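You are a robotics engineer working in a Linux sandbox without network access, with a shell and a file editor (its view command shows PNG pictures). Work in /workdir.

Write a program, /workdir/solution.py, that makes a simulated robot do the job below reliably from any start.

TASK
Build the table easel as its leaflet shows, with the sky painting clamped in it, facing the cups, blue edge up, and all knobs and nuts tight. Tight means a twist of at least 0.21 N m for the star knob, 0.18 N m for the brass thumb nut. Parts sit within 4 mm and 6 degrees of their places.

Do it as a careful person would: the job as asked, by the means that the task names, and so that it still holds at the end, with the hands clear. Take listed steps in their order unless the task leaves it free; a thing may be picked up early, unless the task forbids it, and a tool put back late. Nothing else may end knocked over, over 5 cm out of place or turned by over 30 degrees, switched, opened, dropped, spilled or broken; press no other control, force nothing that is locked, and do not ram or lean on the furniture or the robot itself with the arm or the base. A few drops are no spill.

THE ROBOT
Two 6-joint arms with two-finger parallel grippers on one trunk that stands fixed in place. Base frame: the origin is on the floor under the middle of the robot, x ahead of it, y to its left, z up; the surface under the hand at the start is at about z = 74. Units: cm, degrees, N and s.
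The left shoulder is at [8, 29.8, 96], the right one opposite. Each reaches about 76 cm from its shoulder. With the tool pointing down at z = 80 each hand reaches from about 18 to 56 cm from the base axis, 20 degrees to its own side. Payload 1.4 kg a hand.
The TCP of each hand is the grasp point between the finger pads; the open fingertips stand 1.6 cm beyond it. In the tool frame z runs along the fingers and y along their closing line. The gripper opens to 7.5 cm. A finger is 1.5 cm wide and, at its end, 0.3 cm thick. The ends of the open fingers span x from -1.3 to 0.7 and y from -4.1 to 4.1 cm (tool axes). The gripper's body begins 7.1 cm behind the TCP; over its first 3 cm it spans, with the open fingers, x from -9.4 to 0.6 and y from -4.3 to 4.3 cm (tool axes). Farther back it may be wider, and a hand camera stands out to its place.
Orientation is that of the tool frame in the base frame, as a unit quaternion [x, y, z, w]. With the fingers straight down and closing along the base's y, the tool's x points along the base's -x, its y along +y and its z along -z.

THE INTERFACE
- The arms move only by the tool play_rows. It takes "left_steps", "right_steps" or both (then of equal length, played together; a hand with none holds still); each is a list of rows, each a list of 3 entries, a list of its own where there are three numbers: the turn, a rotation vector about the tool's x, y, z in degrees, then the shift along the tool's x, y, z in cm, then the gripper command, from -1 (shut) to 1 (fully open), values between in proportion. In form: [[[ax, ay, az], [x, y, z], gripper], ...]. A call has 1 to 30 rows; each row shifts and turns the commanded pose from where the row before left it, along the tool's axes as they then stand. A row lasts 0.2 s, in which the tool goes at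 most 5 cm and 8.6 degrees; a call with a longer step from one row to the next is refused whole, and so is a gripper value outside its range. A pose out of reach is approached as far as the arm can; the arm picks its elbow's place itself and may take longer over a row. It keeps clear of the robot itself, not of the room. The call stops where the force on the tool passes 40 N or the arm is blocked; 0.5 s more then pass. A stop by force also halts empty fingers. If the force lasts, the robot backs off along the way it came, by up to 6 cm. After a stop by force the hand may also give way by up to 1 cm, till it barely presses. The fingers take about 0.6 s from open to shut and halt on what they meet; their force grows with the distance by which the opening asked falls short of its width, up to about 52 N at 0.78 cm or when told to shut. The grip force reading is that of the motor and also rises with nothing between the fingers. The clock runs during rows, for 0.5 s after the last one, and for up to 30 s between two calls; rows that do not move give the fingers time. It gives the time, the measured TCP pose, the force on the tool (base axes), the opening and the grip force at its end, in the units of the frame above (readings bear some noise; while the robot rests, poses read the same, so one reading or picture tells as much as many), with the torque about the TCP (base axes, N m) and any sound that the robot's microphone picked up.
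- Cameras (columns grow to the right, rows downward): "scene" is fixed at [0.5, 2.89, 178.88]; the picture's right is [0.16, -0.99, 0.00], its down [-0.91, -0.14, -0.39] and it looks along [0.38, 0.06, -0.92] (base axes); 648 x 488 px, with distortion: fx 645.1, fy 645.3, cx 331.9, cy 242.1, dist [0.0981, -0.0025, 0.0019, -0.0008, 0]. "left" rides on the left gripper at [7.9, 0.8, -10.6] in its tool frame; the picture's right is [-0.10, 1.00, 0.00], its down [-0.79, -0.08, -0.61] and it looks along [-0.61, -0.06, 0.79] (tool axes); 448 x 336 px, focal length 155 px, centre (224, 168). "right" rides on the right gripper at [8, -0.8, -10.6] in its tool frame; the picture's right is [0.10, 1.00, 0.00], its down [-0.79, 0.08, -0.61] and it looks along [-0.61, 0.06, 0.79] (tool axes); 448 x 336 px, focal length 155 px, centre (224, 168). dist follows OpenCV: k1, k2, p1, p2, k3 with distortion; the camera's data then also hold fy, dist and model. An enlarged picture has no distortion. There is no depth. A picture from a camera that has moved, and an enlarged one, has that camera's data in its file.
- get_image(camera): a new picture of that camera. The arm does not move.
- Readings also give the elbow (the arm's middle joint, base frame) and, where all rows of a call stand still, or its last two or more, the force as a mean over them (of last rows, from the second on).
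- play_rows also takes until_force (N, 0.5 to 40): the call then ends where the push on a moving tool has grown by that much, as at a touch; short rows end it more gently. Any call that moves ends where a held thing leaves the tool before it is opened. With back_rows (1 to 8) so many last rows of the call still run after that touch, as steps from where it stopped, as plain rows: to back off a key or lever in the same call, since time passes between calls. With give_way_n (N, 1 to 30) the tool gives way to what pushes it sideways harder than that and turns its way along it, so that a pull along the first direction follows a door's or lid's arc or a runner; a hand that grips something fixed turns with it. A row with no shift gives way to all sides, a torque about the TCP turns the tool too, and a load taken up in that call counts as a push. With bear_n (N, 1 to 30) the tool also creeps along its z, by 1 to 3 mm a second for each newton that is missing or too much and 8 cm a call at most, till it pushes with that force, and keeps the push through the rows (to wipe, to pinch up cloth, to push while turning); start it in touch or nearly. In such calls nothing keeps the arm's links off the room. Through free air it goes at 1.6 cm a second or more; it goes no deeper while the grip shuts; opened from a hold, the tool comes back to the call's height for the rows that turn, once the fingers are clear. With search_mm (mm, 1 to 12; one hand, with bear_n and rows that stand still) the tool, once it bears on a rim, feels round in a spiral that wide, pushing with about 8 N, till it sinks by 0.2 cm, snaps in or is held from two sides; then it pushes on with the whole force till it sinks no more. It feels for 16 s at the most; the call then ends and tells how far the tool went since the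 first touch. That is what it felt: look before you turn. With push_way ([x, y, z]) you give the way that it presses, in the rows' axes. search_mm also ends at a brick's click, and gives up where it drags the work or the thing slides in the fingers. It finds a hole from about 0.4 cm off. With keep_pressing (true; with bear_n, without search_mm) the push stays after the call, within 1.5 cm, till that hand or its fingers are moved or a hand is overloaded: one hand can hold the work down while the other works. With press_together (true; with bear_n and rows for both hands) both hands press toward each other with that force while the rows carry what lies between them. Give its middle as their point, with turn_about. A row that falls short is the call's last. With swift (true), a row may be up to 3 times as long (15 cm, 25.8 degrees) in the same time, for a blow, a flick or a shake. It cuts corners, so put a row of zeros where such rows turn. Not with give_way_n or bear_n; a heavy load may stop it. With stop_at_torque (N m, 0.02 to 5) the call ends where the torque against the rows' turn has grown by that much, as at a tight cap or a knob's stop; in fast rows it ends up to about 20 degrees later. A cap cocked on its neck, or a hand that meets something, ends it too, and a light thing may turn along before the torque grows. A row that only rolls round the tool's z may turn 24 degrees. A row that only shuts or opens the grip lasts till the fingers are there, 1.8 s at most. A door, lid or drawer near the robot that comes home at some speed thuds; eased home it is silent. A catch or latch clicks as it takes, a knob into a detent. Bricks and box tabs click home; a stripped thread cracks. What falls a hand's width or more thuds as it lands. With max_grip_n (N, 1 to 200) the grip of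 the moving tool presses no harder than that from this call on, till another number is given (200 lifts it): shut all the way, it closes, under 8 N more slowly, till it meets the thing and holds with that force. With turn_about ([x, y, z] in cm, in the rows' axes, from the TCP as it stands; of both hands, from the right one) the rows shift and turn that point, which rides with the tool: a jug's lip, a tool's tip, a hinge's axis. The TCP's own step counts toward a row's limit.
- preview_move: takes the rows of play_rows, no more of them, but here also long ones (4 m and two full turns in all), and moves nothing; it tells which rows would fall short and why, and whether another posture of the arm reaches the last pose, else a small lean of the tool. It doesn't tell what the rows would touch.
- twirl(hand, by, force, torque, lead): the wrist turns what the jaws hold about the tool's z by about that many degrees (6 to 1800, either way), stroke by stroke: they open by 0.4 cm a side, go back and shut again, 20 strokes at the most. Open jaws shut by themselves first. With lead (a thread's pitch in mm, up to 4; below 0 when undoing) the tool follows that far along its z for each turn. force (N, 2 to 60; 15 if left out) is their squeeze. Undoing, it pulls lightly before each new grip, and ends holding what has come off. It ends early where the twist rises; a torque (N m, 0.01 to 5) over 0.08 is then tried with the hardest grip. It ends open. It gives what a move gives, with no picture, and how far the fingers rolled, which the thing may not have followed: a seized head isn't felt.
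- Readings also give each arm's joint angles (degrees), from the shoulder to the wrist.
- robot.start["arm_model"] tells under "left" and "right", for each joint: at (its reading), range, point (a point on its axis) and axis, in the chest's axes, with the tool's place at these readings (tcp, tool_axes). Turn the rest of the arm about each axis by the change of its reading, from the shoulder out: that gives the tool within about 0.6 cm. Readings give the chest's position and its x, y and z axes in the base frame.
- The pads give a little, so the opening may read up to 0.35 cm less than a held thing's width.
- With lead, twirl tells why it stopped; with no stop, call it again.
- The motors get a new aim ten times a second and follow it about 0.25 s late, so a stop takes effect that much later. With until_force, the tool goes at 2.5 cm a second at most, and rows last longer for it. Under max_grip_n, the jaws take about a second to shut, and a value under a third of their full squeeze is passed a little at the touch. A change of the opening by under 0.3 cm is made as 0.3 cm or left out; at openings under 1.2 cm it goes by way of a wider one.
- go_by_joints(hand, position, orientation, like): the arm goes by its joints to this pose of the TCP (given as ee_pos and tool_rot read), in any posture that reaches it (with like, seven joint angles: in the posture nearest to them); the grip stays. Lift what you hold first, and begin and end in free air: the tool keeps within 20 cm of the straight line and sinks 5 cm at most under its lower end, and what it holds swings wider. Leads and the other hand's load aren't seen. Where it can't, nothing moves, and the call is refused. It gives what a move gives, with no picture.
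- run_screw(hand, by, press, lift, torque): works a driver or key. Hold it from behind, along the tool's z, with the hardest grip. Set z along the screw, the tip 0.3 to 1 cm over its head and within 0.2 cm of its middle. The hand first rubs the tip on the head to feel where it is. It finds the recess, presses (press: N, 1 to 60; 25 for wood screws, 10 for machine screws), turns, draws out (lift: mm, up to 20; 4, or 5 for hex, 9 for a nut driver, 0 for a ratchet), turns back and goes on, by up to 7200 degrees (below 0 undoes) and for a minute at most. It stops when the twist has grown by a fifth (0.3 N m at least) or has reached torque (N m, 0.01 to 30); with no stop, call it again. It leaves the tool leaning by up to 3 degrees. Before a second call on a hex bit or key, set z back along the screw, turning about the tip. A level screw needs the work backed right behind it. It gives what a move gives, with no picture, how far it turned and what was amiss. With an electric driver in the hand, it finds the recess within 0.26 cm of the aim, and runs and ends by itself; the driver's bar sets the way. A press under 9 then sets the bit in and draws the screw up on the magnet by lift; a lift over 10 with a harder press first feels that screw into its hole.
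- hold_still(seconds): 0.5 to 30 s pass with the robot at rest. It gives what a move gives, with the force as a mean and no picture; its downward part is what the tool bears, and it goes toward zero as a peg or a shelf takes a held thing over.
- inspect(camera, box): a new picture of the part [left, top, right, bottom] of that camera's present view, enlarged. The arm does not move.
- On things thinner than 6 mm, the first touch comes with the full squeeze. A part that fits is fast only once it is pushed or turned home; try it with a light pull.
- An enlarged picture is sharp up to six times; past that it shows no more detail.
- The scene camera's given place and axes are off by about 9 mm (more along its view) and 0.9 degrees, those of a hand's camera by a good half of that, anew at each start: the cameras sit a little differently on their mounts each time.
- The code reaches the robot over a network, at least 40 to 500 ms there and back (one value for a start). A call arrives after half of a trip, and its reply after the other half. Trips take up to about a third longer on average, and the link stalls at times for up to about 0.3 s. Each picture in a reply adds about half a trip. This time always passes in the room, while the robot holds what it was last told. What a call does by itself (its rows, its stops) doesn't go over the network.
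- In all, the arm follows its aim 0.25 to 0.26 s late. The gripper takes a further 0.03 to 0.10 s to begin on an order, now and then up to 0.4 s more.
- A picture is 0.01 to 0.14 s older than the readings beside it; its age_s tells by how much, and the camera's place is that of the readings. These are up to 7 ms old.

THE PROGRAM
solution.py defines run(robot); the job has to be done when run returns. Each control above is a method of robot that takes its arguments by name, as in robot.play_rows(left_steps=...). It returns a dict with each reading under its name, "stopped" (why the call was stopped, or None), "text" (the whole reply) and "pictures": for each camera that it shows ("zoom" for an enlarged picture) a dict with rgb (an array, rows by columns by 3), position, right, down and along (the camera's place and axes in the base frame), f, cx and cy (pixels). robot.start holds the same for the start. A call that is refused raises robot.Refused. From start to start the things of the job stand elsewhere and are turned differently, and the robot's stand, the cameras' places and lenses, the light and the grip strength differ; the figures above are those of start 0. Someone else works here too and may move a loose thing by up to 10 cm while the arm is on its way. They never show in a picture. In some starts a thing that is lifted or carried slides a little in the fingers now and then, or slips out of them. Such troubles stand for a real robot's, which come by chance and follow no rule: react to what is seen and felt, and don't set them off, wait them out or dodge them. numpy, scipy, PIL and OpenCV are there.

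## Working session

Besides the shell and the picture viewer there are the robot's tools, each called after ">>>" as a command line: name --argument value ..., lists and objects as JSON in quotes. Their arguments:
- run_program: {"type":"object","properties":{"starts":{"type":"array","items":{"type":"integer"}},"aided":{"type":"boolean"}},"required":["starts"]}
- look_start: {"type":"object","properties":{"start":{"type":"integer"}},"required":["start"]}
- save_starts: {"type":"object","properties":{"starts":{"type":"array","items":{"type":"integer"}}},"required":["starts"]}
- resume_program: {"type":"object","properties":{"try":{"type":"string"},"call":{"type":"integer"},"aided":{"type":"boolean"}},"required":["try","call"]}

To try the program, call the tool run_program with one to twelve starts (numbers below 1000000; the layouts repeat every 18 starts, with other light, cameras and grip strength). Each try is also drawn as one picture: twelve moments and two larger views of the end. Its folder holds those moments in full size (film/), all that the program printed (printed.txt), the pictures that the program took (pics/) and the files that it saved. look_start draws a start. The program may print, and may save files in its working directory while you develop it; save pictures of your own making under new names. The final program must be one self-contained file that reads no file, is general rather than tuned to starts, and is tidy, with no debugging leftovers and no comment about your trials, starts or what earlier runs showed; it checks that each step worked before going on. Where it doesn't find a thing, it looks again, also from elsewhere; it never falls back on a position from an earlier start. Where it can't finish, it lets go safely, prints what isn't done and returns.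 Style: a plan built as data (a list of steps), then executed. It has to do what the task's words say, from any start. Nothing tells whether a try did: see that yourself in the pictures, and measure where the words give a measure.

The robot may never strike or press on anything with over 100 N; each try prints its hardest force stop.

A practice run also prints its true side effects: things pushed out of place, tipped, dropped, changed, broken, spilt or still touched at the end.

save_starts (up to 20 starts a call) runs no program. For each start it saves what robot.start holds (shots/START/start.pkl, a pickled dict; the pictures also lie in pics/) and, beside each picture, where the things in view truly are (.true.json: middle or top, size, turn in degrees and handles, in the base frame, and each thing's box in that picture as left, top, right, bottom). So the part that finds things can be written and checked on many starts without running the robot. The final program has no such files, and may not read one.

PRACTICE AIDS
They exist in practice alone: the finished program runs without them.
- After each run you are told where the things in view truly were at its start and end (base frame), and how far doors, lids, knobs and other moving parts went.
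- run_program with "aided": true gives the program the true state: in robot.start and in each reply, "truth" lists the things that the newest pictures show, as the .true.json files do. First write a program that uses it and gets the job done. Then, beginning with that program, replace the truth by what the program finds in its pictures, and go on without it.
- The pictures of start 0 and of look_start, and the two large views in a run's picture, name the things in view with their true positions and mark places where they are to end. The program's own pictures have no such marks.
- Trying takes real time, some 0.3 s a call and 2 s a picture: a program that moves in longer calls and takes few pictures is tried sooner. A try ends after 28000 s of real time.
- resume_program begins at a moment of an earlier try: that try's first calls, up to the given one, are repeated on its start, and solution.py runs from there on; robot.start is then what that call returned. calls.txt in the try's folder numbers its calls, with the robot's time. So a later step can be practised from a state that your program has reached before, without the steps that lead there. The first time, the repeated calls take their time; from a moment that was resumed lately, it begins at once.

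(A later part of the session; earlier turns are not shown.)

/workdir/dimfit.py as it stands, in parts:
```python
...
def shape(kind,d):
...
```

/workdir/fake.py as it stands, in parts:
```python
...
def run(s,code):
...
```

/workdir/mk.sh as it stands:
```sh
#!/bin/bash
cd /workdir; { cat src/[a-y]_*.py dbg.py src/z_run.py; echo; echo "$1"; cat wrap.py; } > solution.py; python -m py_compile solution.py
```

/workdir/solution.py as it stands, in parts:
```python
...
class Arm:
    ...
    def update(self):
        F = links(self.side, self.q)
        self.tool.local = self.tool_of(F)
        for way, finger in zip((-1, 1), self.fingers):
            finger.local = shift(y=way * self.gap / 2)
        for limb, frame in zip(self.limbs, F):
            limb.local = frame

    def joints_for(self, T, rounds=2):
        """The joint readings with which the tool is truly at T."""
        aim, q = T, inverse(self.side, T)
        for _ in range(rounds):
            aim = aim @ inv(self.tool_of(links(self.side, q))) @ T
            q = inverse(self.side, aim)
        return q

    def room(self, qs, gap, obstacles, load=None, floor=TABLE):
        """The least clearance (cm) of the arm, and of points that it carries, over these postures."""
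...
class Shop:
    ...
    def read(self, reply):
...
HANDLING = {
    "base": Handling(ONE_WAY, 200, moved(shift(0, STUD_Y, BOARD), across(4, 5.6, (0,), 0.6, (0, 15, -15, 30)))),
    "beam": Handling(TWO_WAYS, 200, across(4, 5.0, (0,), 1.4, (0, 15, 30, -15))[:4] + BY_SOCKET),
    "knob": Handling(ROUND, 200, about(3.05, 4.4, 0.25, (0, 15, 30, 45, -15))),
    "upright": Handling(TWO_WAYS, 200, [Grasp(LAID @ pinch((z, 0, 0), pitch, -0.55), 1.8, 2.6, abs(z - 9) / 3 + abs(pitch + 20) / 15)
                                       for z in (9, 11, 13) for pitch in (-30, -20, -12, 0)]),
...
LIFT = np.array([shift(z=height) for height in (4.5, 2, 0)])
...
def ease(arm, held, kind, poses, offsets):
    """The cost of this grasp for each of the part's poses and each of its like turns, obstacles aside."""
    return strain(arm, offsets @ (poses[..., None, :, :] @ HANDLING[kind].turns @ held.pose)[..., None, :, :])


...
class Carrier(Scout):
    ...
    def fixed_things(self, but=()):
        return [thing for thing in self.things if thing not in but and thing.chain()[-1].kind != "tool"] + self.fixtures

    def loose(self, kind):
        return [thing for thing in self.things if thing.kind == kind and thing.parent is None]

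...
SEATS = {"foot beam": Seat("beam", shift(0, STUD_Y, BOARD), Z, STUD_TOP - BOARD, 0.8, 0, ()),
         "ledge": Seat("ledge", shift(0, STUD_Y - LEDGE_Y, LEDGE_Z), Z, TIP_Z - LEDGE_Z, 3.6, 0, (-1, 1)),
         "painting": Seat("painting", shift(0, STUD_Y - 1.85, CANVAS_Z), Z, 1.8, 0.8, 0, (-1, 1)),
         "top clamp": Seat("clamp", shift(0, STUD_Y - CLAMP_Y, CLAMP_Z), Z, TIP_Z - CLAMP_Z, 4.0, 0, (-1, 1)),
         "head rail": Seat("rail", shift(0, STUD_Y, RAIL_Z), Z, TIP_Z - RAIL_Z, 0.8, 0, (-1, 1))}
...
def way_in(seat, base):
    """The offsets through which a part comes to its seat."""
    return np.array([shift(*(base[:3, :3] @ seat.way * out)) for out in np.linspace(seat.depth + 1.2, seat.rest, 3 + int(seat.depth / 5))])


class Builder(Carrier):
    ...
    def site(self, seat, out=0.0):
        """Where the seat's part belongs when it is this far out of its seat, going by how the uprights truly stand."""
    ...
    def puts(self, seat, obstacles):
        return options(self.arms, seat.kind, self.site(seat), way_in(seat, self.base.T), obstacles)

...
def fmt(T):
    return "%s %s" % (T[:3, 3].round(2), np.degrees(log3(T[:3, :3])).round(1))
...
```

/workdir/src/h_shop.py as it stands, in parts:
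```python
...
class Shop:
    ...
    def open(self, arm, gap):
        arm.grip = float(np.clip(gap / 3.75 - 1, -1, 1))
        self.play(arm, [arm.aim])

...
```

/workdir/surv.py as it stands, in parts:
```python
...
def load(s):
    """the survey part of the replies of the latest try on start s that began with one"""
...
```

```bash
cd /workdir; cat src/g_find.py; cat dbg.py wrap.py
```

```text
# ---------------------------------------------------------------- finding things in pictures

# Tints are the logarithms of red / green, blue / green and green, less those of the mat: the usual ones and their spread.
MAT = [((0, 0, 0), (0.035, 0.05, 0.8))]
PALE_WOOD = [((0.28, -0.12, 0.05), (0.07, 0.1, 0.35))]
DARK_WOOD = [((0.32, -0.06, -0.5), (0.1, 0.1, 0.4))]
BRASS = [((0.3, -0.65, -0.3), (0.12, 0.25, 0.5)), ((0.12, -0.1, 0.35), (0.06, 0.2, 0.15))]
BLACK = [((0.11, 0.11, -0.75), (0.06, 0.07, 0.4))]
STEEL = [((0.105, 0.1, -0.1), (0.04, 0.05, 0.8))]
WHITE = [((0.12, 0.11, 0.25), (0.05, 0.07, 0.3)), ((0.14, 0.09, 0.5), (0.08, 0.1, 0.2))]
Face = collections.namedtuple("Face", "tint height length width holes")
FACES = {"base": Face(PALE_WOOD, BOARD, 25, 14.5, [(x, STUD_Y, BOARD + 0.4) for x in both(STUD_X)]),
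         "beam": Face(DARK_WOOD, BEAM, 24, 4, []),
         "ledge": Face(PALE_WOOD, LEDGE, 21, 5.6, [(x, LEDGE_Y + 0.3, LEDGE) for x in both(POST_X)]),
         "clamp": Face(DARK_WOOD, 2.3, 15, 5.8, [(x, CLAMP_Y + 0.3, 2.3) for x in both(POST_X)]),
         "upright": Face(PALE_WOOD, 1.8, 1.8, 23.6, [(0, -0.9, CROSS_HOLE)]),
         "rail": Face(PALE_WOOD, 1.2, 13.6, 2.4, []),
         "painting": Face(WHITE, 13.8, 18, 1.8, []),
         "cup": Face(STEEL, 3.0, 4.2, 4.2, []),
         "knob": Face(BLACK, 1.4, 3, 3, []),
         "nut": Face(BRASS, 1.4, 2.6, 2.6, []),
         "peg": Face(STEEL, 4.7, 1.3, 1.3, [])}
REST = {kind: np.eye(4) for kind in FACES} | {"upright": shift(0, -11.8, 0.9) @ turn(X, -90), "painting": shift(z=0.8)}
CELL = 0.4
AREA = np.stack(np.meshgrid(np.arange(10, 80, CELL), np.arange(-50, 62, CELL), indexing="ij"), -1)


def likeness(tints, usual):
    return np.max([np.exp(-0.5 * np.square((tints - np.float32(mean)) / np.float32(spread)).sum(-1)) for mean, spread in usual], 0)


class Sight(View):
    """A view that is kept for later, with its camera and the robot fixed as they stood."""

    def __init__(self, view, robot):
        self.__dict__.update(view.__dict__, camera=Body("camera", None, view.camera.T), charts={})
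        self.robot = [body if body.shape is STAND else Body("robot", body.shape, body.T) for body in robot
                      if body.kind != "lens" or body.parent is not view.camera.parent]
        self.blind = self.cover(self.robot)
        levels = np.log(cv2.GaussianBlur(self.rgb, (0, 0), 0.8).astype(np.float32) + 6)
        self.tints = np.dstack([levels[..., 0] - levels[..., 1], levels[..., 2] - levels[..., 1], levels[..., 1]])
        green = self.tints[::3, ::3][(self.tints[::3, ::3] * (1, 1, -1) < (-0.05, -0.01, -4.3)).all(-1)]
        self.tints -= np.median(green, 0) if len(green) > 200 else np.float32((-0.12, -0.1, 5.2))
        self.mat = likeness(self.tints, MAT)

    def cover(self, bodies):
        """The pixels in which these bodies hide the table, and a rim round them."""
        U = np.stack(np.meshgrid(*(np.arange(2, n, 4) for n in self.size)), -1)
        hidden = self.hidden(self.ground(U, TABLE).reshape(-1, 3), bodies).reshape(U.shape[:2])
        return cv2.resize(cv2.dilate(hidden.astype(np.uint8), np.ones((3, 3))), tuple(self.size), interpolation=cv2.INTER_NEAREST) > 0

    def sample(self, image, P):
        """What an image of this view has at the points, and how sharply it shows them: not at all where it doesn't."""
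        Q = apply(inv(self.camera.T), P)
        U = self.project(Q)
        u, v = np.moveaxis(np.clip(U + 0.5, 0, self.size - 1).astype(int), -1, 0)
        sharp = np.minimum(self.f[0] * Q[..., 2] / (Q * Q).sum(-1), 4.5) ** 2
        return image[v, u], sharp * (self.inside(U, 1) & (Q[..., 2] > 2) & ~self.blind[v, u])


def mean_over(sights, images, P, unseen):
    total, weight = unseen, 1.0
    for sight, image in zip(sights, images):
        values, sharp = sight.sample(image, P)
        total, weight = total + values * sharp, weight + sharp
    return total / weight


def level(z, grid=AREA):
    return np.dstack([grid, np.full(grid.shape[:2], TABLE + z)])


def candidates(kind, sights, others):
    """Poses on the table at which a patch of the right size and tint lies, the likeliest first, with their scores."""
    face = FACES[kind]
    chart = mean_over(sights, [likeness(sight.tints, face.tint) for sight in sights], level(face.height), 0.25)
    if others:
        taken = distances(level(1.0).reshape(-1, 3), others) < 0.2
        chart[taken.reshape(chart.shape)] = 0.0
    mats = [sight.mat for sight in sights]
    chart *= 1 - mean_over(sights, mats, level(face.height), 0.2)
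    bare = mean_over(sights, mats, level(0), 0.2).astype(np.float32)
    n = math.ceil(math.hypot(face.length, face.width) / 2 / CELL) + 8
    offsets = np.stack(np.meshgrid(*[np.arange(-n, n + 1) * CELL] * 2, indexing="ij"), -1)
    yaws = [0] if face.length == face.width else range(0, 180, 3)
    scores = []
    for yaw in yaws:
        off = np.abs(offsets @ turn(Z, yaw)[:2, :2])
        out = np.linalg.norm(off, axis=2) - face.width / 2 if len(yaws) == 1 else (off - (face.length / 2, face.width / 2)).max(2)
        inner, rim = np.clip(0.5 - out / CELL, 0, 1), np.clip(1.5 - np.abs(out - 0.8) / CELL, 0, 1)
        round_about = (np.abs(out - 1.8) < 1.2).astype(float)
        contrast = cv2.filter2D(chart.astype(np.float32), -1, inner / inner.sum() - 0.8 * rim / rim.sum())
        scores.append(contrast * np.minimum(1, cv2.filter2D(bare, -1, round_about / round_about.sum()) / 0.35))
    best, way = np.max(scores, 0), np.argmax(scores, 0)
    peaks = np.argwhere((best == cv2.dilate(best, np.ones((7, 7)))) & (best > 0.1))
    peaks = sorted(map(tuple, peaks), key=lambda peak: -best[peak])
    return [(best[peak], on_table(*AREA[peak], yaws[way[peak]])) for peak in peaks]


def blueness(sights, T):
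    """How much bluer a painting at T is in front near its top than near its foot."""
    P = apply(T, [(x, -0.9, z) for z in (11.5, 3.5) for x in (-6, -3, 0, 3, 6)])
    facing = [sight for sight in sights if apply(inv(T), sight.camera.T[:3, 3])[1] < -4]
    blue = mean_over(facing, [sight.tints[..., 1] for sight in facing], P, np.zeros(len(P)))
    return float(np.median(blue[:5]) - np.median(blue[5:]))


def try_at(body, riders, T, sights, others, rng):
    """Fit the body, with what rides on it, to the sights that show it best, beginning at T. Returns its support."""
    body.local = T
    P = apply(T, body.shape.cloud(3.0))
    best = sorted(((sight.sample(sight.blind, P)[1].mean(), k) for k, sight in enumerate(sights)), reverse=True)[:5]
    shown = [sights[k] for sharp, k in best if sharp > 0.2]
    wide = np.clip(np.ptp(body.shape.corners, axis=0).max() / 12, 0.4, 1.2)
    alone = len({tuple(sight.camera.T[:3, 3]) for sight in sights}) == 1
    fit(shown, [body] + riders, {body: play((2 * alone, 2 * alone, 2), (wide, wide, alone))}, others + riders, rng=rng)
    each = np.array([(0, 0)] + [sight.support(part, others + riders + [body]) for sight in shown for part in [body] + riders])
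    found = body.local @ inv(REST[body.kind])
    body.local = on_table(*(T @ inv(REST[body.kind]) if alone else found)[:2, 3], heading(found)) @ REST[body.kind]
    return each[:, 0] @ each[:, 1] / (each[:, 1].sum() + 10)


def find(body, riders, sights, others, rng, near=None):
    """Search the sights for the body and leave it at its likeliest place. Returns how good a find that is."""
    found = candidates(body.kind, sights, others)
    found = [(score, T) for score, T in found if near is None or gap_between(near, T)[0] < 26][:10]
    best, face = (0.0, body.local), FACES[body.kind]
    for score, T in found:
        if 0.85 + score / 3 < best[0]:
            break
        for yaw in (0, 180) if face.holes or body.kind == "painting" else (0,):
            merit = try_at(body, riders, T @ turn(Z, yaw) @ REST[body.kind], sights, others, rng) + score / 3
            if face.holes and not riders:
                tints = [sight.sample(sight.tints, apply(body.T, face.holes)) for sight in sights]
                merit -= 0.15 * sum(likeness(tint, face.tint) @ sharp for tint, sharp in tints) / (1 + sum(sharp.sum() for _, sharp in tints))
            if body.kind == "painting":
                merit += np.clip(blueness(sights, body.T), -0.3, 0.3) - 0.3
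            if clearance(apply(body.T, body.shape.cloud(1.0)), others, floor=0) < -0.4:
                merit = 0.0
            note("try", body.kind, round(float(score), 2), round(float(merit), 2), fmt(body.T))
            best = max(best, (merit, body.local), key=lambda item: item[0])
    body.local = best[1]
    return best[0]


def opened(mask, size):
    """The mask without what is narrower than the size."""
    return binary_opening(mask, np.ones((size, size)))


class Clutter:
    """All on the table that is neither mat nor a known thing, as high as the sights leave room for; what is narrow is low."""

    GRID = np.stack(np.meshgrid(np.arange(10.0, 95), np.arange(-70.0, 66), indexing="ij"), -1)
    TOP = 28

    def __init__(self, sights, things):
        mats = [cv2.erode((sight.mat > 0.3).astype(np.uint8), np.ones((2, 2))) for sight in sights]
        strange = [(mat == 0) & ~sight.cover(things) for sight, mat in zip(sights, mats)]
        clear = np.array([mean_over(sights, mats, level(z + 0.4, self.GRID), 0.0) > 0.12 for z in range(self.TOP)])
        known = distances(level(1.0, self.GRID).reshape(-1, 3), things).reshape(clear[0].shape) < 1.2
        bare = opened(mean_over(sights, mats, level(0, self.GRID), 0.0) + known > 0.4, 3).astype(np.uint8)
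        patch = max(cv2.findContours(bare, cv2.RETR_EXTERNAL, cv2.CHAIN_APPROX_SIMPLE)[0], key=cv2.contourArea)
        self.table = cv2.fillConvexPoly(np.zeros_like(bare), cv2.convexHull(patch), 1)
        odd = opened((mean_over(sights, strange, level(0.4, self.GRID), 0.0) > 0.5) & ~clear[0] & ~known & (cv2.erode(self.table, None) > 0), 2)
        filled = odd & ~np.maximum.accumulate(clear, 0)
        filled[5:] &= cv2.dilate(opened(odd, 7).astype(np.uint8), np.ones((7, 7))) > 0
        self.filled = np.moveaxis(filled, 0, -1)
        self.room = distance_transform_edt(~np.pad(self.filled, ((0, 0), (0, 0), (0, 5)))) - 0.7
        self.corners = box_corners(np.r_[self.GRID[0, 0], TABLE], np.r_[self.GRID[-1, -1], TABLE + self.TOP])

    def distance(self, P):
        return map_coordinates(self.room, (P - self.corners[0] - (0, 0, 0.4)).T, order=1, mode="nearest")

    def bears(self, P):
        """Whether the table lies under the points."""
        return map_coordinates(self.table, (P - self.corners[0]).T[:2], order=0) > 0
import pickle, time as _time, traceback
_LOG = open("log.txt", "w"); _N = [0]; _T0 = _time.time(); _NOW = [0]
np.set_printoptions(precision=2, suppress=True, linewidth=200)
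def say(*a):
    print("%4.0f #%d" % (_NOW[0], _C[0]), *a, file=_LOG, flush=True)
def _draw(view, bodies, screens):
    im = view.rgb.copy()
    for b in bodies:
        P, D = view.visible(b, screens)
        if len(P) == 0: continue
        U, N, _, Q = view.normals(b.T, P, D); o, w = view.edges_near(U, N, 2)
        for u, oo, ww in zip(U, o, w):
            cv2.circle(im, (int(u[0] * 16), int(u[1] * 16)), 10, (0, 255, 255) if ww > 0 and abs(oo) < 1 else (255, 0, 0), -1, cv2.LINE_AA, 4)
    return im
def note(what, *a):
    if what == "play":
        side, n, options, r = a; _NOW[0] = r["time"]
        extra = " | ".join(l for l in r["text"].split("\n") if l and not l.startswith(("time", "left_", "right_", "chest", "truth", "left joints", "right joints")))[:300]
        say("  play", side[0], n, options or "", np.array(r[side + "_ee_pos"]), "F", r[side + "_wrist_force"], "M", r[side + "_torque"], "gap", r[side + "_finger_gap"], extra)
    elif what == "study":
        views, shares, shop = a; _N[0] += 1
        say("  study", _N[0], " ".join("%s %.2f/%d" % (b.kind, s, n) for b, (s, n) in shares.items()))
        scr = shop.screens(); ims = [_draw(v, list(shares), scr) for v in views]
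        h = max(i.shape[0] for i in ims)
        cv2.imwrite("v%03d.jpg" % _N[0], np.hstack([np.pad(i, ((0, h - len(i)), (0, 0), (0, 0))) for i in ims])[..., ::-1])
    elif what != "try":
        say(what, *a)
NAMES = {'easel base': 'base', 'foot beam': 'beam', 'star knob': 'knob', 'easel upright': 'upright', 'ledge peg': 'peg', 'canvas ledge': 'ledge', 'sky painting': 'painting', 'top clamp': 'clamp', 'head rail': 'rail', 'brass thumb nut': 'nut', 'dipper cup': 'cup'}
def truth_pose(t):
    T = on_table(t['centre'][0], t['centre'][1], t['yaw'])
    if t['name'] == 'easel upright': T = T @ shift(0, -13.1, .9) @ turn(X, -90)
    if t['name'] == 'sky painting': T = T @ shift(z=.8)
    return T
def fmt(T):
    return "%s %s" % (T[:3, 3].round(2), np.degrees(log3(T[:3, :3])).round(1))
class Rec:
    """logs replies so that a run can be replayed offline"""
    def __init__(self, robot):
        self.robot, self.start, self.Refused = robot, robot.start, robot.Refused
        self.f = open("replies.pkl", "wb"); self.save("start", {}, robot.start)
    def save(self, name, k, r):
        r = dict(r); r["pictures"] = {c: dict(p, rgb=cv2.imencode(".png", p["rgb"])[1]) for c, p in (r.get("pictures") or {}).items()}
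        pickle.dump((name, k, r), self.f); self.f.flush()
    def __getattr__(self, name):
        def call(**k):
            r = getattr(self.robot, name)(**k); self.save(name, k, r); _C[0] += 1; return r
        return call
_C = [0]
import sys, types, os
def _expose():
    m = sys.modules.setdefault(__name__, types.ModuleType(__name__)); m.__dict__.update(globals())
class _P(pickle.Pickler):
    def persistent_id(self, o):
        if isinstance(o, Shape):
            return next((k for k, s in SHAPES.items() if s is o), None)
        return "robot" if isinstance(o, Rec) else None
    def reducer_override(self, o):
        if isinstance(o, type) and globals().get(o.__name__) is o: return (eval, ("__import__('builtins')._G[%r]" % o.__name__,))
        return NotImplemented
RESUME = None; UPTO = 99
def checkpoint(w, k, step):
    if RESUME and k < RESUME[1] or k > UPTO: return False
    _P(open("state_%s.pkl" % k, "wb")).dump((_C[0], w)); say("STEP", k, *step[:1], step[1] if len(step) > 1 and isinstance(step[1], str) else "", "cpu %.0f real %.0f" % (_time.process_time(), _time.time() - _T0))
    return True
def begin(robot):
    return restore(robot, "/workdir/runs/%s/state_%d.pkl" % RESUME) if RESUME else Builder(Rec(robot))
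def restore(robot, path):
    import builtins; builtins._G = globals()
    rec = Rec(robot)
    class U(pickle.Unpickler):
        def persistent_load(self, k): return rec if k == "robot" else SHAPES[k]
    _C[0], w = U(open(path, "rb")).load()
    return w
def truths(w, kind):
    return [(t["centre"], t["yaw"], t["tilt"]) for t in w.reply.get("truth", []) if NAMES.get(t["name"]) in (kind, "base")]
_run = run
def run(robot):
    try: _run(robot)
    except Exception: say(traceback.format_exc()); print(traceback.format_exc()[-400:])
    say("END cpu %.0f real %.0f" % (_time.process_time(), _time.time() - _T0))
```

```bash
cd /workdir; cat fake.py; cat allfake.sh; cat lg.sh; cat tr.py; ls runs | tail -12
```

```text
"""python fake.py layouts... : runs solution.py on a kinematic robot whose world is the program's own model"""
import sys,os,pickle,json,time,re,numpy as np
def run(s,code):
    os.makedirs('/workdir/tmp/fake%d'%s,exist_ok=True); os.chdir('/workdir/tmp/fake%d'%s)
    G={'__name__':'sol'}; exec(compile(code,'solution.py','exec'),G); G['truths']=lambda *a:[]
    R=G['Rotation']
    class Fake:
        Refused=type('Refused',(Exception,),{})
        def __init__(f):
            f.start=pickle.load(open('/workdir/shots/%d/start.pkl'%s,'rb'))
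            f.r={k:v for k,v in f.start.items() if k not in('pictures','truth')}; f.T={h:G['read_pose'](f.start,h) for h in('left','right')}; f.n=0; f.pics=0
        def play_rows(f,**k):
            G['_C'][0]+=1; f.r['stopped']=None; f.r['text']=''; m=3 if k.get('swift') else 1; f.r['time']+=.8; W=G['W']
            for h in f.T:
                rows=k.get(h+'_steps',[]); assert len(rows)<=30
                if 'stop_at_torque' in k and rows and min(W.out_of(G['SEATS'][n],p) for n,p in W.seated.items() if p.parent.kind=='tool')<0.03:
                    f.r['stopped']='torque'; rows=rows[:2]
                for a,b,g in rows:
                    assert np.linalg.norm(a)<8.61*m and np.linalg.norm(b)<5*m,(a,b)
                    f.T[h]=f.T[h]@G['twist'](np.r_[np.radians(a),b]); f.r[h+'_finger_gap']=3.75*(1+g) if g>-1 else W.__dict__.get('width',0); f.r['time']+=.2
                    q=G['inverse'](h,f.T[h])
                    if G['slack'](q)<-1: G['say']('LIMIT',h,q.round())
                f.r[h+'_ee_pos']=f.T[h][:3,3].round(4).tolist(); f.r[h+'_tool_rot']=R.from_matrix(f.T[h][:3,:3]).as_quat().tolist()
            return dict(f.r)
    F=Fake(); B=G['Builder']; clasp=B.clasp; opn=B.open
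    def begin(robot): G['W']=B(robot); return G['W']
    def checkpoint(w,k,step): G['say']('STEP',k,step[0],step[1] if len(step)>1 and isinstance(step[1],str) else '','cpu %.0f'%(time.process_time()-c)); return k<=int(os.environ.get('UPTO',99))
    G['begin']=begin; G['checkpoint']=checkpoint
    def fclasp(self,arm,part,held,*a,**k): self.width=held.width; return clasp(self,arm,part,held,*a,**k)
    def fopen(self,arm,gap): self.width=0; return opn(self,arm,gap)
    def shoot(*a,**k): F.pics+=1
    def survey(w):
        parts,clutter=pickle.load(open('/workdir/tmp/world%d.pkl'%s,'rb'))
        for b,(kind,T) in zip(w.parts,parts): b.local=T; w.things.append(b); w.doubt.reset(b,G['LYING'])
        w.clutter=G['Clutter'].__new__(G['Clutter']); w.clutter.__dict__.update(clutter); w.fixtures[1:]=[G['Body']('clutter',w.clutter,np.eye(4))]
        for arm in w.arms: w.park(arm)
    B.clasp=fclasp; B.open=fopen; B.shoot=shoot; B.survey=survey
    B.study=lambda self,views,targets=None,**k:{t:(1.0,100) for t in self.things}
    if os.path.exists('/workdir/hook.py'): exec(open('/workdir/hook.py').read(),G)
    t=time.time(); c=time.process_time(); G['run'](F); G['_LOG'].close()
    L=open('log.txt').read().split('\n'); print('==',s,'%.0fs'%(time.time()-t),'sim %.0f pics %d calls %d'%(F.r['time'],F.pics,G['_C'][0]))
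    keep=os.environ.get('K','TROUBLE|Error|File|LIMIT')
    print('\n'.join(l[:170] for l in L if re.search(keep,l) and '  play' not in l and 'turned' not in l),flush=True)
    return G
if __name__=='__main__':
    code=open('/workdir/solution.py').read()
    for s in sys.argv[1:]: G=run(int(s),code)
export OMP_NUM_THREADS=1; cd /workdir; L="${@:-0 1 2 3 4 5 6 7 8 9 10 11 12 13 14 15 16 17}"; echo $L | tr ' ' '\n' | xargs -P 2 -I{} sh -c 'python fake.py {} > tmp/f{}.txt 2>&1'; for s in $L; do cat tmp/f$s.txt | uniq -f2 | head -${N:-12}; done
#!/bin/bash
# lg.sh [run] [pattern to drop] : the log of a run, without plays and studies
d=$(ls -d /workdir/runs/${1:-*}* | tail -1); grep -vE "  (${2:-play|study})" $d/log.txt | cut -c1-${W:-200}
"""tr.py run first last kind... : readings and truth by call"""
import pickle,sys,glob
d=sorted(glob.glob('/workdir/runs/%s*'%sys.argv[1]))[-1]; f=open(d+'/replies.pkl','rb'); n=-1; a0,a1=map(int,sys.argv[2:4])
import re
m=re.search(r'#(\d+)',open(d+'/log.txt').read()); n+=int(m[1])
while n<a1:
    try: a,k,r=pickle.load(f)
    except EOFError: break
    n+=1
    if n>=a0 and a=='play_rows':
        h='left' if 'left_steps' in k else 'right'
        print(n,h[0],len(k[h+'_steps']),r[h+'_ee_pos'],'F',r[h+'_wrist_force'],'M',r[h+'_torque'],(r['stopped'] or '')[:18],*[(t['centre'],t['yaw'],t['tilt'],t['foot_top_z'][0]) for t in r.get('truth',[]) if any(x in t['name'] for x in sys.argv[4:]) and t['centre'][2]>77])
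031_start46
031_start47
032_start48
032_start49
032_start50
032_start51
032_start52
032_start53
033_start56
033_start62
033_start63
033_start66
```

View /workdir/start0/pics/000_scene.png

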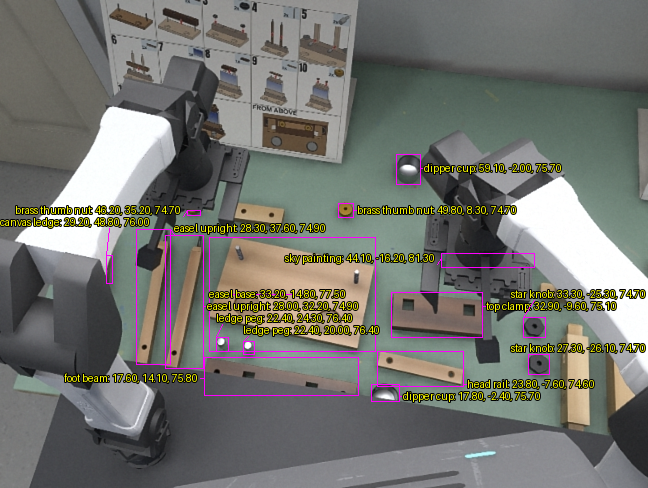

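```bash
cd /workdir; cp -r src bak/src_0930; ./mk.sh; K='TROUBLE|Error|File|LIMIT|place|shift|relay|choose' python fake.py 4 | cut -c1-200; cat t25.py t26.py | head -60
```

```text
Not done: ('mount', 'painting') no hand can bring the painting to its seat
== 4 14s sim 755 pics 150 calls 259
  10 #2 shift beam right 6 [ 24. -12.  74.] [  0.   0. -75.]
  39 #13 choose beam 1.0 left 1
  84 #27 choose knob 3.1 right 3
 258 #95 choose knob 4.0 right 2
 422 #161 place [39.14  7.73 74.  ] [ -0.   -0.  -90.6] 37.4 47.8 [0.9 1.5 1.9 9.6 8.9 4.3 6.2 5.2 0.7 0.7 2.7 5.3]
 422 #161 place [40.  6. 74.] [  0.   0. -80.] 38.8 47.5 [1.1 0.8 2.1 9.5 9.4 3.6 3.3 3.  0.7 0.7 2.5 5.1]
 422 #161 shift base left 0 [40.  6. 74.] [  0.   0. -80.]
 460 #174 relay peg 10.3 10.3
 460 #174 relay ledge inf 2.4
 460 #174 shift ledge left 6 [48. 42. 74.] [0. 0. 0.]
 488 #185 choose upright 1.1 left 1
 527 #198 choose upright 2.7 left 1
 568 #211 choose peg 2.1 left 0
 621 #225 choose peg 13.8 left 1
 693 #242 choose ledge 2.2 left 2
 755 #259 TROUBLE mount no hand can bring the painting to its seat
 755 #259 TROUBLE mount no hand can bring the painting to its seat
 755 #259 TROUBLE mount no hand can bring the painting to its seat
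 755 #259 TROUBLE mount no hand can bring the painting to its seat
 755 #259 TROUBLE mount no hand can bring the painting to its seat
exec(open('/workdir/surv.py').read())
for s in list(range(36,54))+[56,62,63,66]:
    w=Off(s); v=next(w.tour(0))[1]; lv=np.log(cv2.GaussianBlur(v.rgb,(0,0),.8).astype(np.float32)+6); t=np.dstack([lv[...,0]-lv[...,1],lv[...,2]-lv[...,1],lv[...,1]])[::3,::3]
    print(s,np.median(t[(t*(1,1,-1)<(-.05,-.01,-4.3)).all(-1)],0), w.scene.T[:3,3])
w=Off(66)
for arm in w.arms:
  for st in TOURS:
    k=SIDE[arm.side]
    for (x,y,z),yaw,pitch in st:
        q=arm.joints_for(tool_at((x,k*y,z),k*yaw,pitch)); print(arm.side,(x,y,z),yaw,pitch,q.round(),'slack %.0f room %.1f'%(slack(q),arm.room([q],7.5,w.fixtures)))
exec(open('/workdir/surv.py').read())
s=int(sys.argv[1]); w=Off(s); views=next(w.tour(0)); S=w.keep(views); print(fmt(w.scene.T))
ims=[]
for kind in sys.argv[2:]:
    f=FACES[kind]; print(kind,[(round(float(a),2),fmt(T)) for a,T in candidates(kind,S,[])[:8]])
    for v in S[3:5]: ims.append((likeness(v.tints,f.tint)[...,None]*255*np.ones(3)).astype(np.uint8))
ims+=[v.rgb for v in S[3:5]]
sheet(ims,cols=2); print(S[3].tints[350,200],S[3].rgb[350,200],S[4].tints[268,410],S[4].tints[280,410],S[4].tints[288,408])
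```

```bash
cd /workdir; python - <<'E'
import json,glob
for s in range(18):
    f=sorted(glob.glob('shots/%d/pics/*scene.true.json'%s))[0]
    t=json.load(open(f))
    t=t if isinstance(t,list) else t.get('things',t)
    d={}
    for x in t: d.setdefault(x['name'],[]).append(x)
    print(s,*[(n[-8:],[round(c) for c in x['centre'][:2]],round(x['yaw'])) for n in ('easel base','sky painting') for x in d.get(n,[])], [n for n in d if 'leaf' in n or 'hold' in n or 'rack' in n])
print(list(d))
E
```

```text
0 ('sel base', [33, 15], -94) ('painting', [44, -16], -86) []
1 ('sel base', [39, 10], 95) ('painting', [61, -16], -89) []
2 ('sel base', [44, 22], -91) ('painting', [53, -10], -89) []
3 ('sel base', [44, 15], -90) ('painting', [54, -11], -95) []
4 ('sel base', [39, 8], -91) ('painting', [54, -24], -59) []
5 ('sel base', [44, 7], -89) ('painting', [55, -20], -85) []
6 ('sel base', [40, 11], -89) ('painting', [46, -17], -87) []
7 ('sel base', [30, 21], -87) ('painting', [44, -6], -91) []
8 ('sel base', [42, 17], -85) ('painting', [55, -15], -70) []
9 ('sel base', [44, 16], -88) ('painting', [67, -7], -117) []
10 ('sel base', [38, 3], 92) ('painting', [52, -24], -53) []
11 ('sel base', [30, 7], -88) ('painting', [48, -17], -75) []
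12 ('sel base', [41, 17], -91) ('painting', [49, -13], -92) []
13 ('sel base', [40, 3], -96) ('painting', [56, -22], -86) []
14 ('sel base', [36, 4], -91) ('painting', [52, -24], -69) []
15 ('sel base', [44, 5], -90) ('painting', [60, -9], -56) []
16 ('sel base', [39, 16], -84) ('painting', [50, -13], -83) []
17 ('sel base', [45, 6], -89) ('painting', [59, -22], -66) []
['easel base', 'foot beam', 'easel upright', 'ledge peg', 'dipper cup', 'canvas ledge', 'sky painting', 'top clamp', 'head rail', 'star knob', 'brass thumb nut']
```

```bash
cd /workdir; cat > t27.py <<'E'
import sys,os
os.environ['UPTO']='12'
import fake
code=open('/workdir/solution.py').read()
for s in sys.argv[1:]:
    G=fake.run(int(s),code); globals().update({k:v for k,v in G.items() if not k.startswith('__')})
    w=W; seat=SEATS['painting']; part=w.loose('painting')[0]
    gs=HANDLING['painting'].grasps
    print('base',fmt(w.base.T),'painting',fmt(part.T))
    picks=w.picks(part,w.fixed_things()); puts=w.puts(seat,w.fixed_things([part]))
    print('picks',[(k[0].side[0],gs.index(k[1]),round(o.cost,1)) for k,o in picks.items()])
    print('puts ',[(k[0].side[0],gs.index(k[1]),round(o.cost,1)) for k,o in puts.items()])
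    for arm in w.arms:
        print(arm.side,'ease',[round(float(ease(arm,g,'painting',w.site(seat),way_in(seat,w.base.T))[0]),1) for g in gs])
        print(arm.side,'room',[round(arm.room([arm.joints_for(w.site(seat)@g.pose)],g.opening,w.fixed_things([part])),1) for g in gs])
        print(arm.side,'pick ease',[round(float(ease(arm,g,'painting',part.T,LIFT)[0]),1) for g in gs])
E
python t27.py 4 5 6 | cut -c1-250
```

```text
done
== 4 14s sim 755 pics 150 calls 259

base [40.  6. 74.] [  0.   0. -80.] painting [ 54.54 -23.7   74.8 ] [  0.    0.  -58.8]
picks [('r', 0, np.float64(3.6)), ('r', 1, np.float64(1.5)), ('r', 2, np.float64(0.8)), ('r', 3, np.float64(3.1)), ('r', 4, np.float64(1.7)), ('r', 5, np.float64(1.1)), ('r', 12, np.float64(1.7))]
puts  [('l', 0, np.float64(2.8)), ('l', 12, np.float64(1.2)), ('l', 13, np.float64(0.9)), ('r', 14, np.float64(1.9)), ('r', 15, np.float64(1.0))]
left ease [2.8, 0.6, 0.6, 2.3, 0.7, 0.7, inf, inf, inf, inf, inf, inf, 0.8, 0.9, inf, inf]
left room [0.9, -0.0, -0.4, -0.9, -0.9, -1.0, 0.9, np.float64(-0.5), np.float64(-2.1), -0.8, -0.8, np.float64(-2.1), 0.6, 0.8, np.float64(-2.1), np.float64(-3.6)]
left pick ease [inf, inf, inf, inf, inf, inf, inf, inf, inf, inf, inf, inf, inf, 0.2, inf, inf]
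right ease [inf, inf, inf, inf, inf, inf, inf, inf, 1.0, inf, 5.0, 1.2, inf, inf, 1.5, 1.0]
right room [np.float64(0.5), np.float64(-0.5), np.float64(-1.7), np.float64(0.6), np.float64(-0.4), np.float64(-1.7), 0.3, -0.2, -0.4, -0.9, -0.9, -1.0, np.float64(-1.7), np.float64(-1.0), 0.6, 0.8]
right pick ease [3.6, 1.5, 0.8, 3.1, 1.7, 1.1, inf, inf, inf, inf, inf, inf, 1.7, 2.0, inf, inf]
done
== 5 17s sim 733 pics 150 calls 256

base [42.  6. 74.] [  0.   0. -70.] painting [ 54.67 -19.51  74.8 ] [  0.   0. -85.]
picks []
puts  [('l', 0, np.float64(2.6)), ('l', 12, np.float64(1.0)), ('l', 13, np.float64(0.8))]
left ease [2.6, 0.4, 0.5, 1.8, 0.5, 0.6, inf, inf, inf, inf, inf, inf, 0.6, 0.8, inf, inf]
left room [0.9, -0.0, -0.4, -0.9, -0.9, -1.0, 0.6, np.float64(-0.8), np.float64(-2.4), -0.4, np.float64(-0.7), np.float64(-2.4), 0.6, 0.8, np.float64(-2.3), np.float64(-3.2)]
left pick ease [inf, inf, inf, inf, inf, inf, inf, inf, inf, inf, inf, inf, inf, 1.3, inf, inf]
right ease [inf, inf, inf, inf, inf, inf, inf, inf, inf, inf, inf, inf, inf, inf, inf, inf]
right room [np.float64(0.9), np.float64(0.1), np.float64(-0.9), np.float64(1.0), np.float64(0.0), np.float64(-1.0), -0.2, -0.6, -0.4, -0.5, -0.9, -1.0, np.float64(-1.1), np.float64(-1.1), 0.6, 0.8]
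right pick ease [inf, inf, inf, inf, inf, inf, inf, inf, inf, inf, inf, inf, inf, inf, inf, inf]
done
== 6 27s sim 740 pics 165 calls 261

base [42.  8. 74.] [  0.   0. -70.] painting [ 46.64 -17.96  74.8 ] [  0.    0.  -86.5]
picks [('l', 5, np.float64(2.1)), ('r', 0, np.float64(5.3)), ('r', 3, np.float64(7.3)), ('r', 6, np.float64(1.6)), ('r', 7, np.float64(1.5)), ('r', 8, np.float64(1.6)), ('r', 9, np.float64(2.0)), ('r', 10, np.float64(2.2)), ('r', 11, np.float64(3.0))
puts  [('l', 0, np.float64(2.4)), ('l', 12, np.float64(1.1)), ('l', 13, np.float64(0.8))]
left ease [2.4, 0.5, 0.6, 1.8, 0.5, 0.6, inf, inf, inf, inf, inf, inf, 0.7, 0.8, inf, inf]
left room [0.9, -0.0, -0.4, -0.9, -0.9, -1.0, 0.9, np.float64(-0.7), np.float64(-2.4), -0.5, np.float64(-0.7), np.float64(-2.4), 0.6, 0.8, np.float64(-2.3), np.float64(-3.3)]
left pick ease [inf, inf, inf, inf, inf, 1.2, inf, inf, inf, inf, inf, inf, 0.5, 0.6, inf, inf]
right ease [inf, inf, inf, inf, inf, inf, inf, inf, inf, inf, inf, inf, inf, inf, inf, inf]
right room [np.float64(1.0), np.float64(0.1), np.float64(-0.9), np.float64(1.0), np.float64(0.1), np.float64(-1.0), -0.1, -0.6, -0.4, -0.3, -0.6, -1.0, np.float64(-1.0), np.float64(-1.1), 0.6, 0.8]
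right pick ease [5.3, inf, inf, 7.3, inf, inf, 1.6, 1.5, 1.6, 2.0, 2.2, 3.0, inf, inf, 4.7, inf]
```

```bash
cd /workdir; W=170 ./lg.sh 033_start63 | awk '/STEP 8/{f=1} f' | head -40; python tr.py 033_start63 425 450 upright base | cut -c1-230
```

```text
 979 #413 STEP 8 mount right upright cpu 73 real 760
 979 #413 choose upright 1.2 left 2
 996 #419 align [0.04 0.15 0.06] [-0.  -0.  -0.3]
1004 #423 lifted [ 0.01 -0.05 -0.01] [-0.2 -0.  -0.7]
1014 #427 seen 5.16 [ 0.18 -0.49  5.16] [-1.6  0.5 -1.8] [43.84 11.99 74.  ] [  0.    0.  -79.7]
1018 #430 seen 4.8 [-0.25 -0.1   4.8 ] [-0.7  0.6  0.2] [43.83 11.98 74.  ] [  0.    0.  -79.6]
1018 #430 align [-0.01  0.15  0.01] [-0.3  0.7  0.5]
1022 #433 seen 4.05 [ 0.02 -0.01  4.05] [-0.1 -0.1 -0.2] [43.83 11.99 74.  ] [  0.    0.  -79.6]
1022 #433 align [-0.1   0.01 -0.01] [ 0.2  0.1 -0.1]
1027 #434 entry [0. 0.] 2.8 3.5339436091945373 [0.01 0.41 3.53] [ 1.6 -0.5  0.8]
1044 #435 felt 3.380334975066347 [0.39 0.16 3.38] [ 3.3 -0.7  3.8]
1044 #437 seen 3.57 [-0.03  0.3   3.57] [ 3.5 -0.7  4. ] [43.76 11.63 74.  ] [  0.    0.  -79.9]
1056 #443 seen 3.6 [ 0.07 -0.26  3.6 ] [-0.7  0.6 -0.2] [43.74 11.75 74.  ] [  0.    0.  -79.9]
1056 #443 align [ 0.36 -0.17 -0.08] [0.1 0.7 0.7]
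1066 #448 seen 3.67 [ 0.77 -0.28  3.67] [-0.2 -1.  -1.4] [43.8  11.83 74.  ] [  0.    0.  -79.8]
1066 #448 align [ 0.32 -0.57 -0.2 ] [ 1.5  0.3 -0.7]
1079 #452 entry [0. 0.] 2.8 3.449095019164133 [-0.14  0.32  3.45] [ 1.1 -0.   0.8]
1097 #453 felt 3.3770456354441194 [0.4  0.14 3.38] [3.2 0.5 4.2]
1097 #455 seen 3.52 [0.   0.2  3.52] [2.9 1.3 5.5] [43.7  11.66 74.  ] [  0.    0.  -80.7]
1112 #460 TROUBLE mount the left hand falls short
1112 #460 choose upright 1.2 left 2
1113 #463 seen 4.85 [0.54 0.23 4.85] [ 2.2 -0.4 -0.5] [43.71 11.81 74.  ] [  0.    0.  -81.1]
1120 #467 seen 3.86 [-0.13  0.08  3.86] [-0.4  0.1 -0.1] [43.66 11.76 74.  ] [  0.    0.  -80.9]
1120 #467 align [0.05 0.11 0.16] [0.  0.4 0.1]
1124 #470 seen 3.95 [ 0.02 -0.05  3.95] [-0.1  0.  -0.2] [43.68 11.77 74.  ] [  0.    0.  -80.8]
1124 #470 align [ 0.01 -0.02 -0.03] [0.2 0.1 0.1]
1129 #471 entry [0. 0.] 2.8 3.4923900923013917 [0.26 0.46 3.49] [ 1.3 -1.2  0.8]
1146 #472 felt 3.3616906153201285 [0.91 1.06 3.36] [ 4.2 -4.1  1.3]
1146 #474 seen 3.76 [ 1.03 -0.03  3.76] [-1.6 -4.7  1.4] [43.72 11.88 74.  ] [  0.    0.  -81.3]
1158 #480 seen 3.64 [-0.17 -0.07  3.64] [-0.3  0.8 -0.5] [43.7  11.86 74.  ] [  0.    0.  -81.1]
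1158 #480 align [0.31 0.06 0.01] [0.4 0.3 0.8]
1168 #485 seen 3.69 [-0.22 -0.17  3.69] [-0.6  0.6  0. ] [43.71 11.89 74.  ] [  0.    0.  -81.1]
1168 #485 align [ 0.25  0.13 -0.04] [-0.1  0.6  0.6]
1181 #489 entry [0. 0.] 2.8 3.519559134163501 [-0.03  0.3   3.52] [ 1.1 -0.3  0.8]
1198 #490 felt 3.5581423170877713 [0.42 0.3  3.56] [ 3.5 -0.9  6.4]
1198 #492 seen 3.6 [-0.11  0.45  3.6 ] [ 3.4 -0.9  4.8] [43.47 11.26 74.  ] [  0.    0.  -79.5]
1211 #498 seen 3.46 [-0.22 -0.32  3.46] [-1.   1.3  0.6] [43.6 11.5 74. ] [  0.   0. -80.]
1211 #498 align [ 0.49  0.01 -0.11] [-0.8  1.   1.3]
1221 #503 seen 3.84 [ 0.41 -0.24  3.84] [-0.3 -0.3 -0.6] [43.62 11.54 74.  ] [  0.   0. -80.]
1221 #503 align [ 0.12 -0.35 -0.18] [ 0.7  0.3 -0.2]
425 l 5 [47.27, 7.09, 90.94] F [-0.9, -1.0, 0.2] M [0.04, 0.07, -0.06]  ([44.0, 12.0, 77.5], -80.0, 0, 74.0) ([48.2, 7.4, 94.1], -80.0, 1, 81.0)
428 l 10 [47.35, 7.42, 90.57] F [1.2, -0.8, -0.8] M [0.0, -0.03, 0.02]  ([44.0, 12.0, 77.5], -80.0, 0, 74.0) ([48.3, 7.8, 93.7], -78.0, 1, 80.6)
431 l 10 [47.34, 7.31, 89.75] F [-2.1, 1.9, 1.2] M [0.06, 0.06, -0.01]  ([44.0, 12.0, 77.5], -80.0, 0, 74.0) ([48.2, 7.7, 93.0], -78.0, 1, 79.9)
434 l 12 [47.45, 7.41, 89.19] F [-3.1, -0.1, 5.7] M [0.01, 0.34, -0.04]  ([44.0, 12.0, 77.5], -80.0, 0, 74.0) ([48.3, 7.8, 92.5], -78.0, 1, 79.4)
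435 l 3 [46.94, 6.88, 88.98] F [-4.4, 4.5, 10.6] M [0.22, 0.18, -0.11]  ([44.0, 12.0, 77.5], -80.0, 0, 74.0) ([47.8, 7.7, 92.6], -74.0, 4, 79.4)
438 l 4 [47.01, 6.87, 89.12] F [3.5, 1.2, 1.9] M [0.27, -0.29, 0.02]  ([44.0, 12.0, 77.5], -80.0, 0, 74.0) ([47.9, 7.6, 92.6], -75.0, 3, 79.4)
439 l 13 [47.44, 6.78, 89.08] F [3.7, 2.7, 4.3] M [0.31, -0.23, -0.07]  ([44.0, 12.0, 77.5], -80.0, 0, 74.0) ([48.6, 7.5, 92.5], -79.0, 1, 79.4)
440 l 10 [47.14, 6.89, 89.26] F [2.0, 2.4, 0.7] M [0.2, -0.23, 0.01]  ([44.0, 12.0, 77.5], -80.0, 0, 74.0) ([48.1, 7.6, 92.6], -79.0, 2, 79.5)
441 l 10 [47.14, 6.75, 89.27] F [0.2, 2.3, 1.9] M [0.16, -0.09, -0.01]  ([44.0, 12.0, 77.5], -80.0, 0, 74.0) ([48.1, 7.4, 92.6], -79.0, 2, 79.5)
444 l 10 [47.11, 6.84, 89.28] F [0.2, 3.1, 1.0] M [0.16, -0.16, -0.06]  ([44.0, 12.0, 77.5], -80.0, 0, 74.0) ([48.1, 7.5, 92.6], -79.0, 2, 79.5)
445 l 10 [47.09, 6.86, 89.3] F [-0.6, 1.9, 1.0] M [0.12, -0.04, -0.01]  ([44.0, 12.0, 77.5], -80.0, 0, 74.0) ([48.1, 7.4, 92.6], -79.0, 2, 79.5)
446 l 10 [47.2, 6.56, 89.43] F [-0.7, 0.4, -1.2] M [0.0, -0.06, 0.02]  ([44.0, 12.0, 77.5], -80.0, 0, 74.0) ([48.1, 7.0, 92.7], -80.0, 2, 79.6)
449 l 10 [47.24, 6.84, 89.47] F [1.1, -1.5, -1.4] M [-0.02, -0.01, -0.03]  ([44.0, 12.0, 77.5], -80.0, 0, 74.0) ([48.2, 7.3, 92.7], -80.0, 2, 79.6)
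450 l 10 [47.29, 7.29, 89.57] F [0.1, 0.9, -3.1] M [-0.05, -0.07, 0.06]  ([44.0, 12.0, 77.5], -80.0, 0, 74.0) ([48.1, 7.6, 92.8], -79.0, 2, 79.7)
```

```bash
cd /workdir; python - <<'E'
import pickle,cv2,numpy as np
f=open('runs/033_start63/replies.pkl','rb'); n=-1; ims=[]
while n<460:
    a,k,r=pickle.load(f); n+=1
    if n in (432,433,437) :
        for c,p in r['pictures'].items():
            im=cv2.imdecode(p['rgb'],1)[...,::-1]; print(n,a,c,im.shape,p['f']); ims.append(cv2.resize(im,None,fx=1.5,fy=1.5,interpolation=cv2.INTER_CUBIC))
h=max(i.shape[0] for i in ims)
cv2.imwrite('tmp/a.png',np.hstack([np.pad(i,((0,h-len(i)),(0,0),(0,0))) for i in ims]))
E
```

```text
432 get_image left (336, 448, 3) 155.0
433 inspect zoom (336, 448, 3) 394.6
437 inspect zoom (336, 448, 3) 410.2
```

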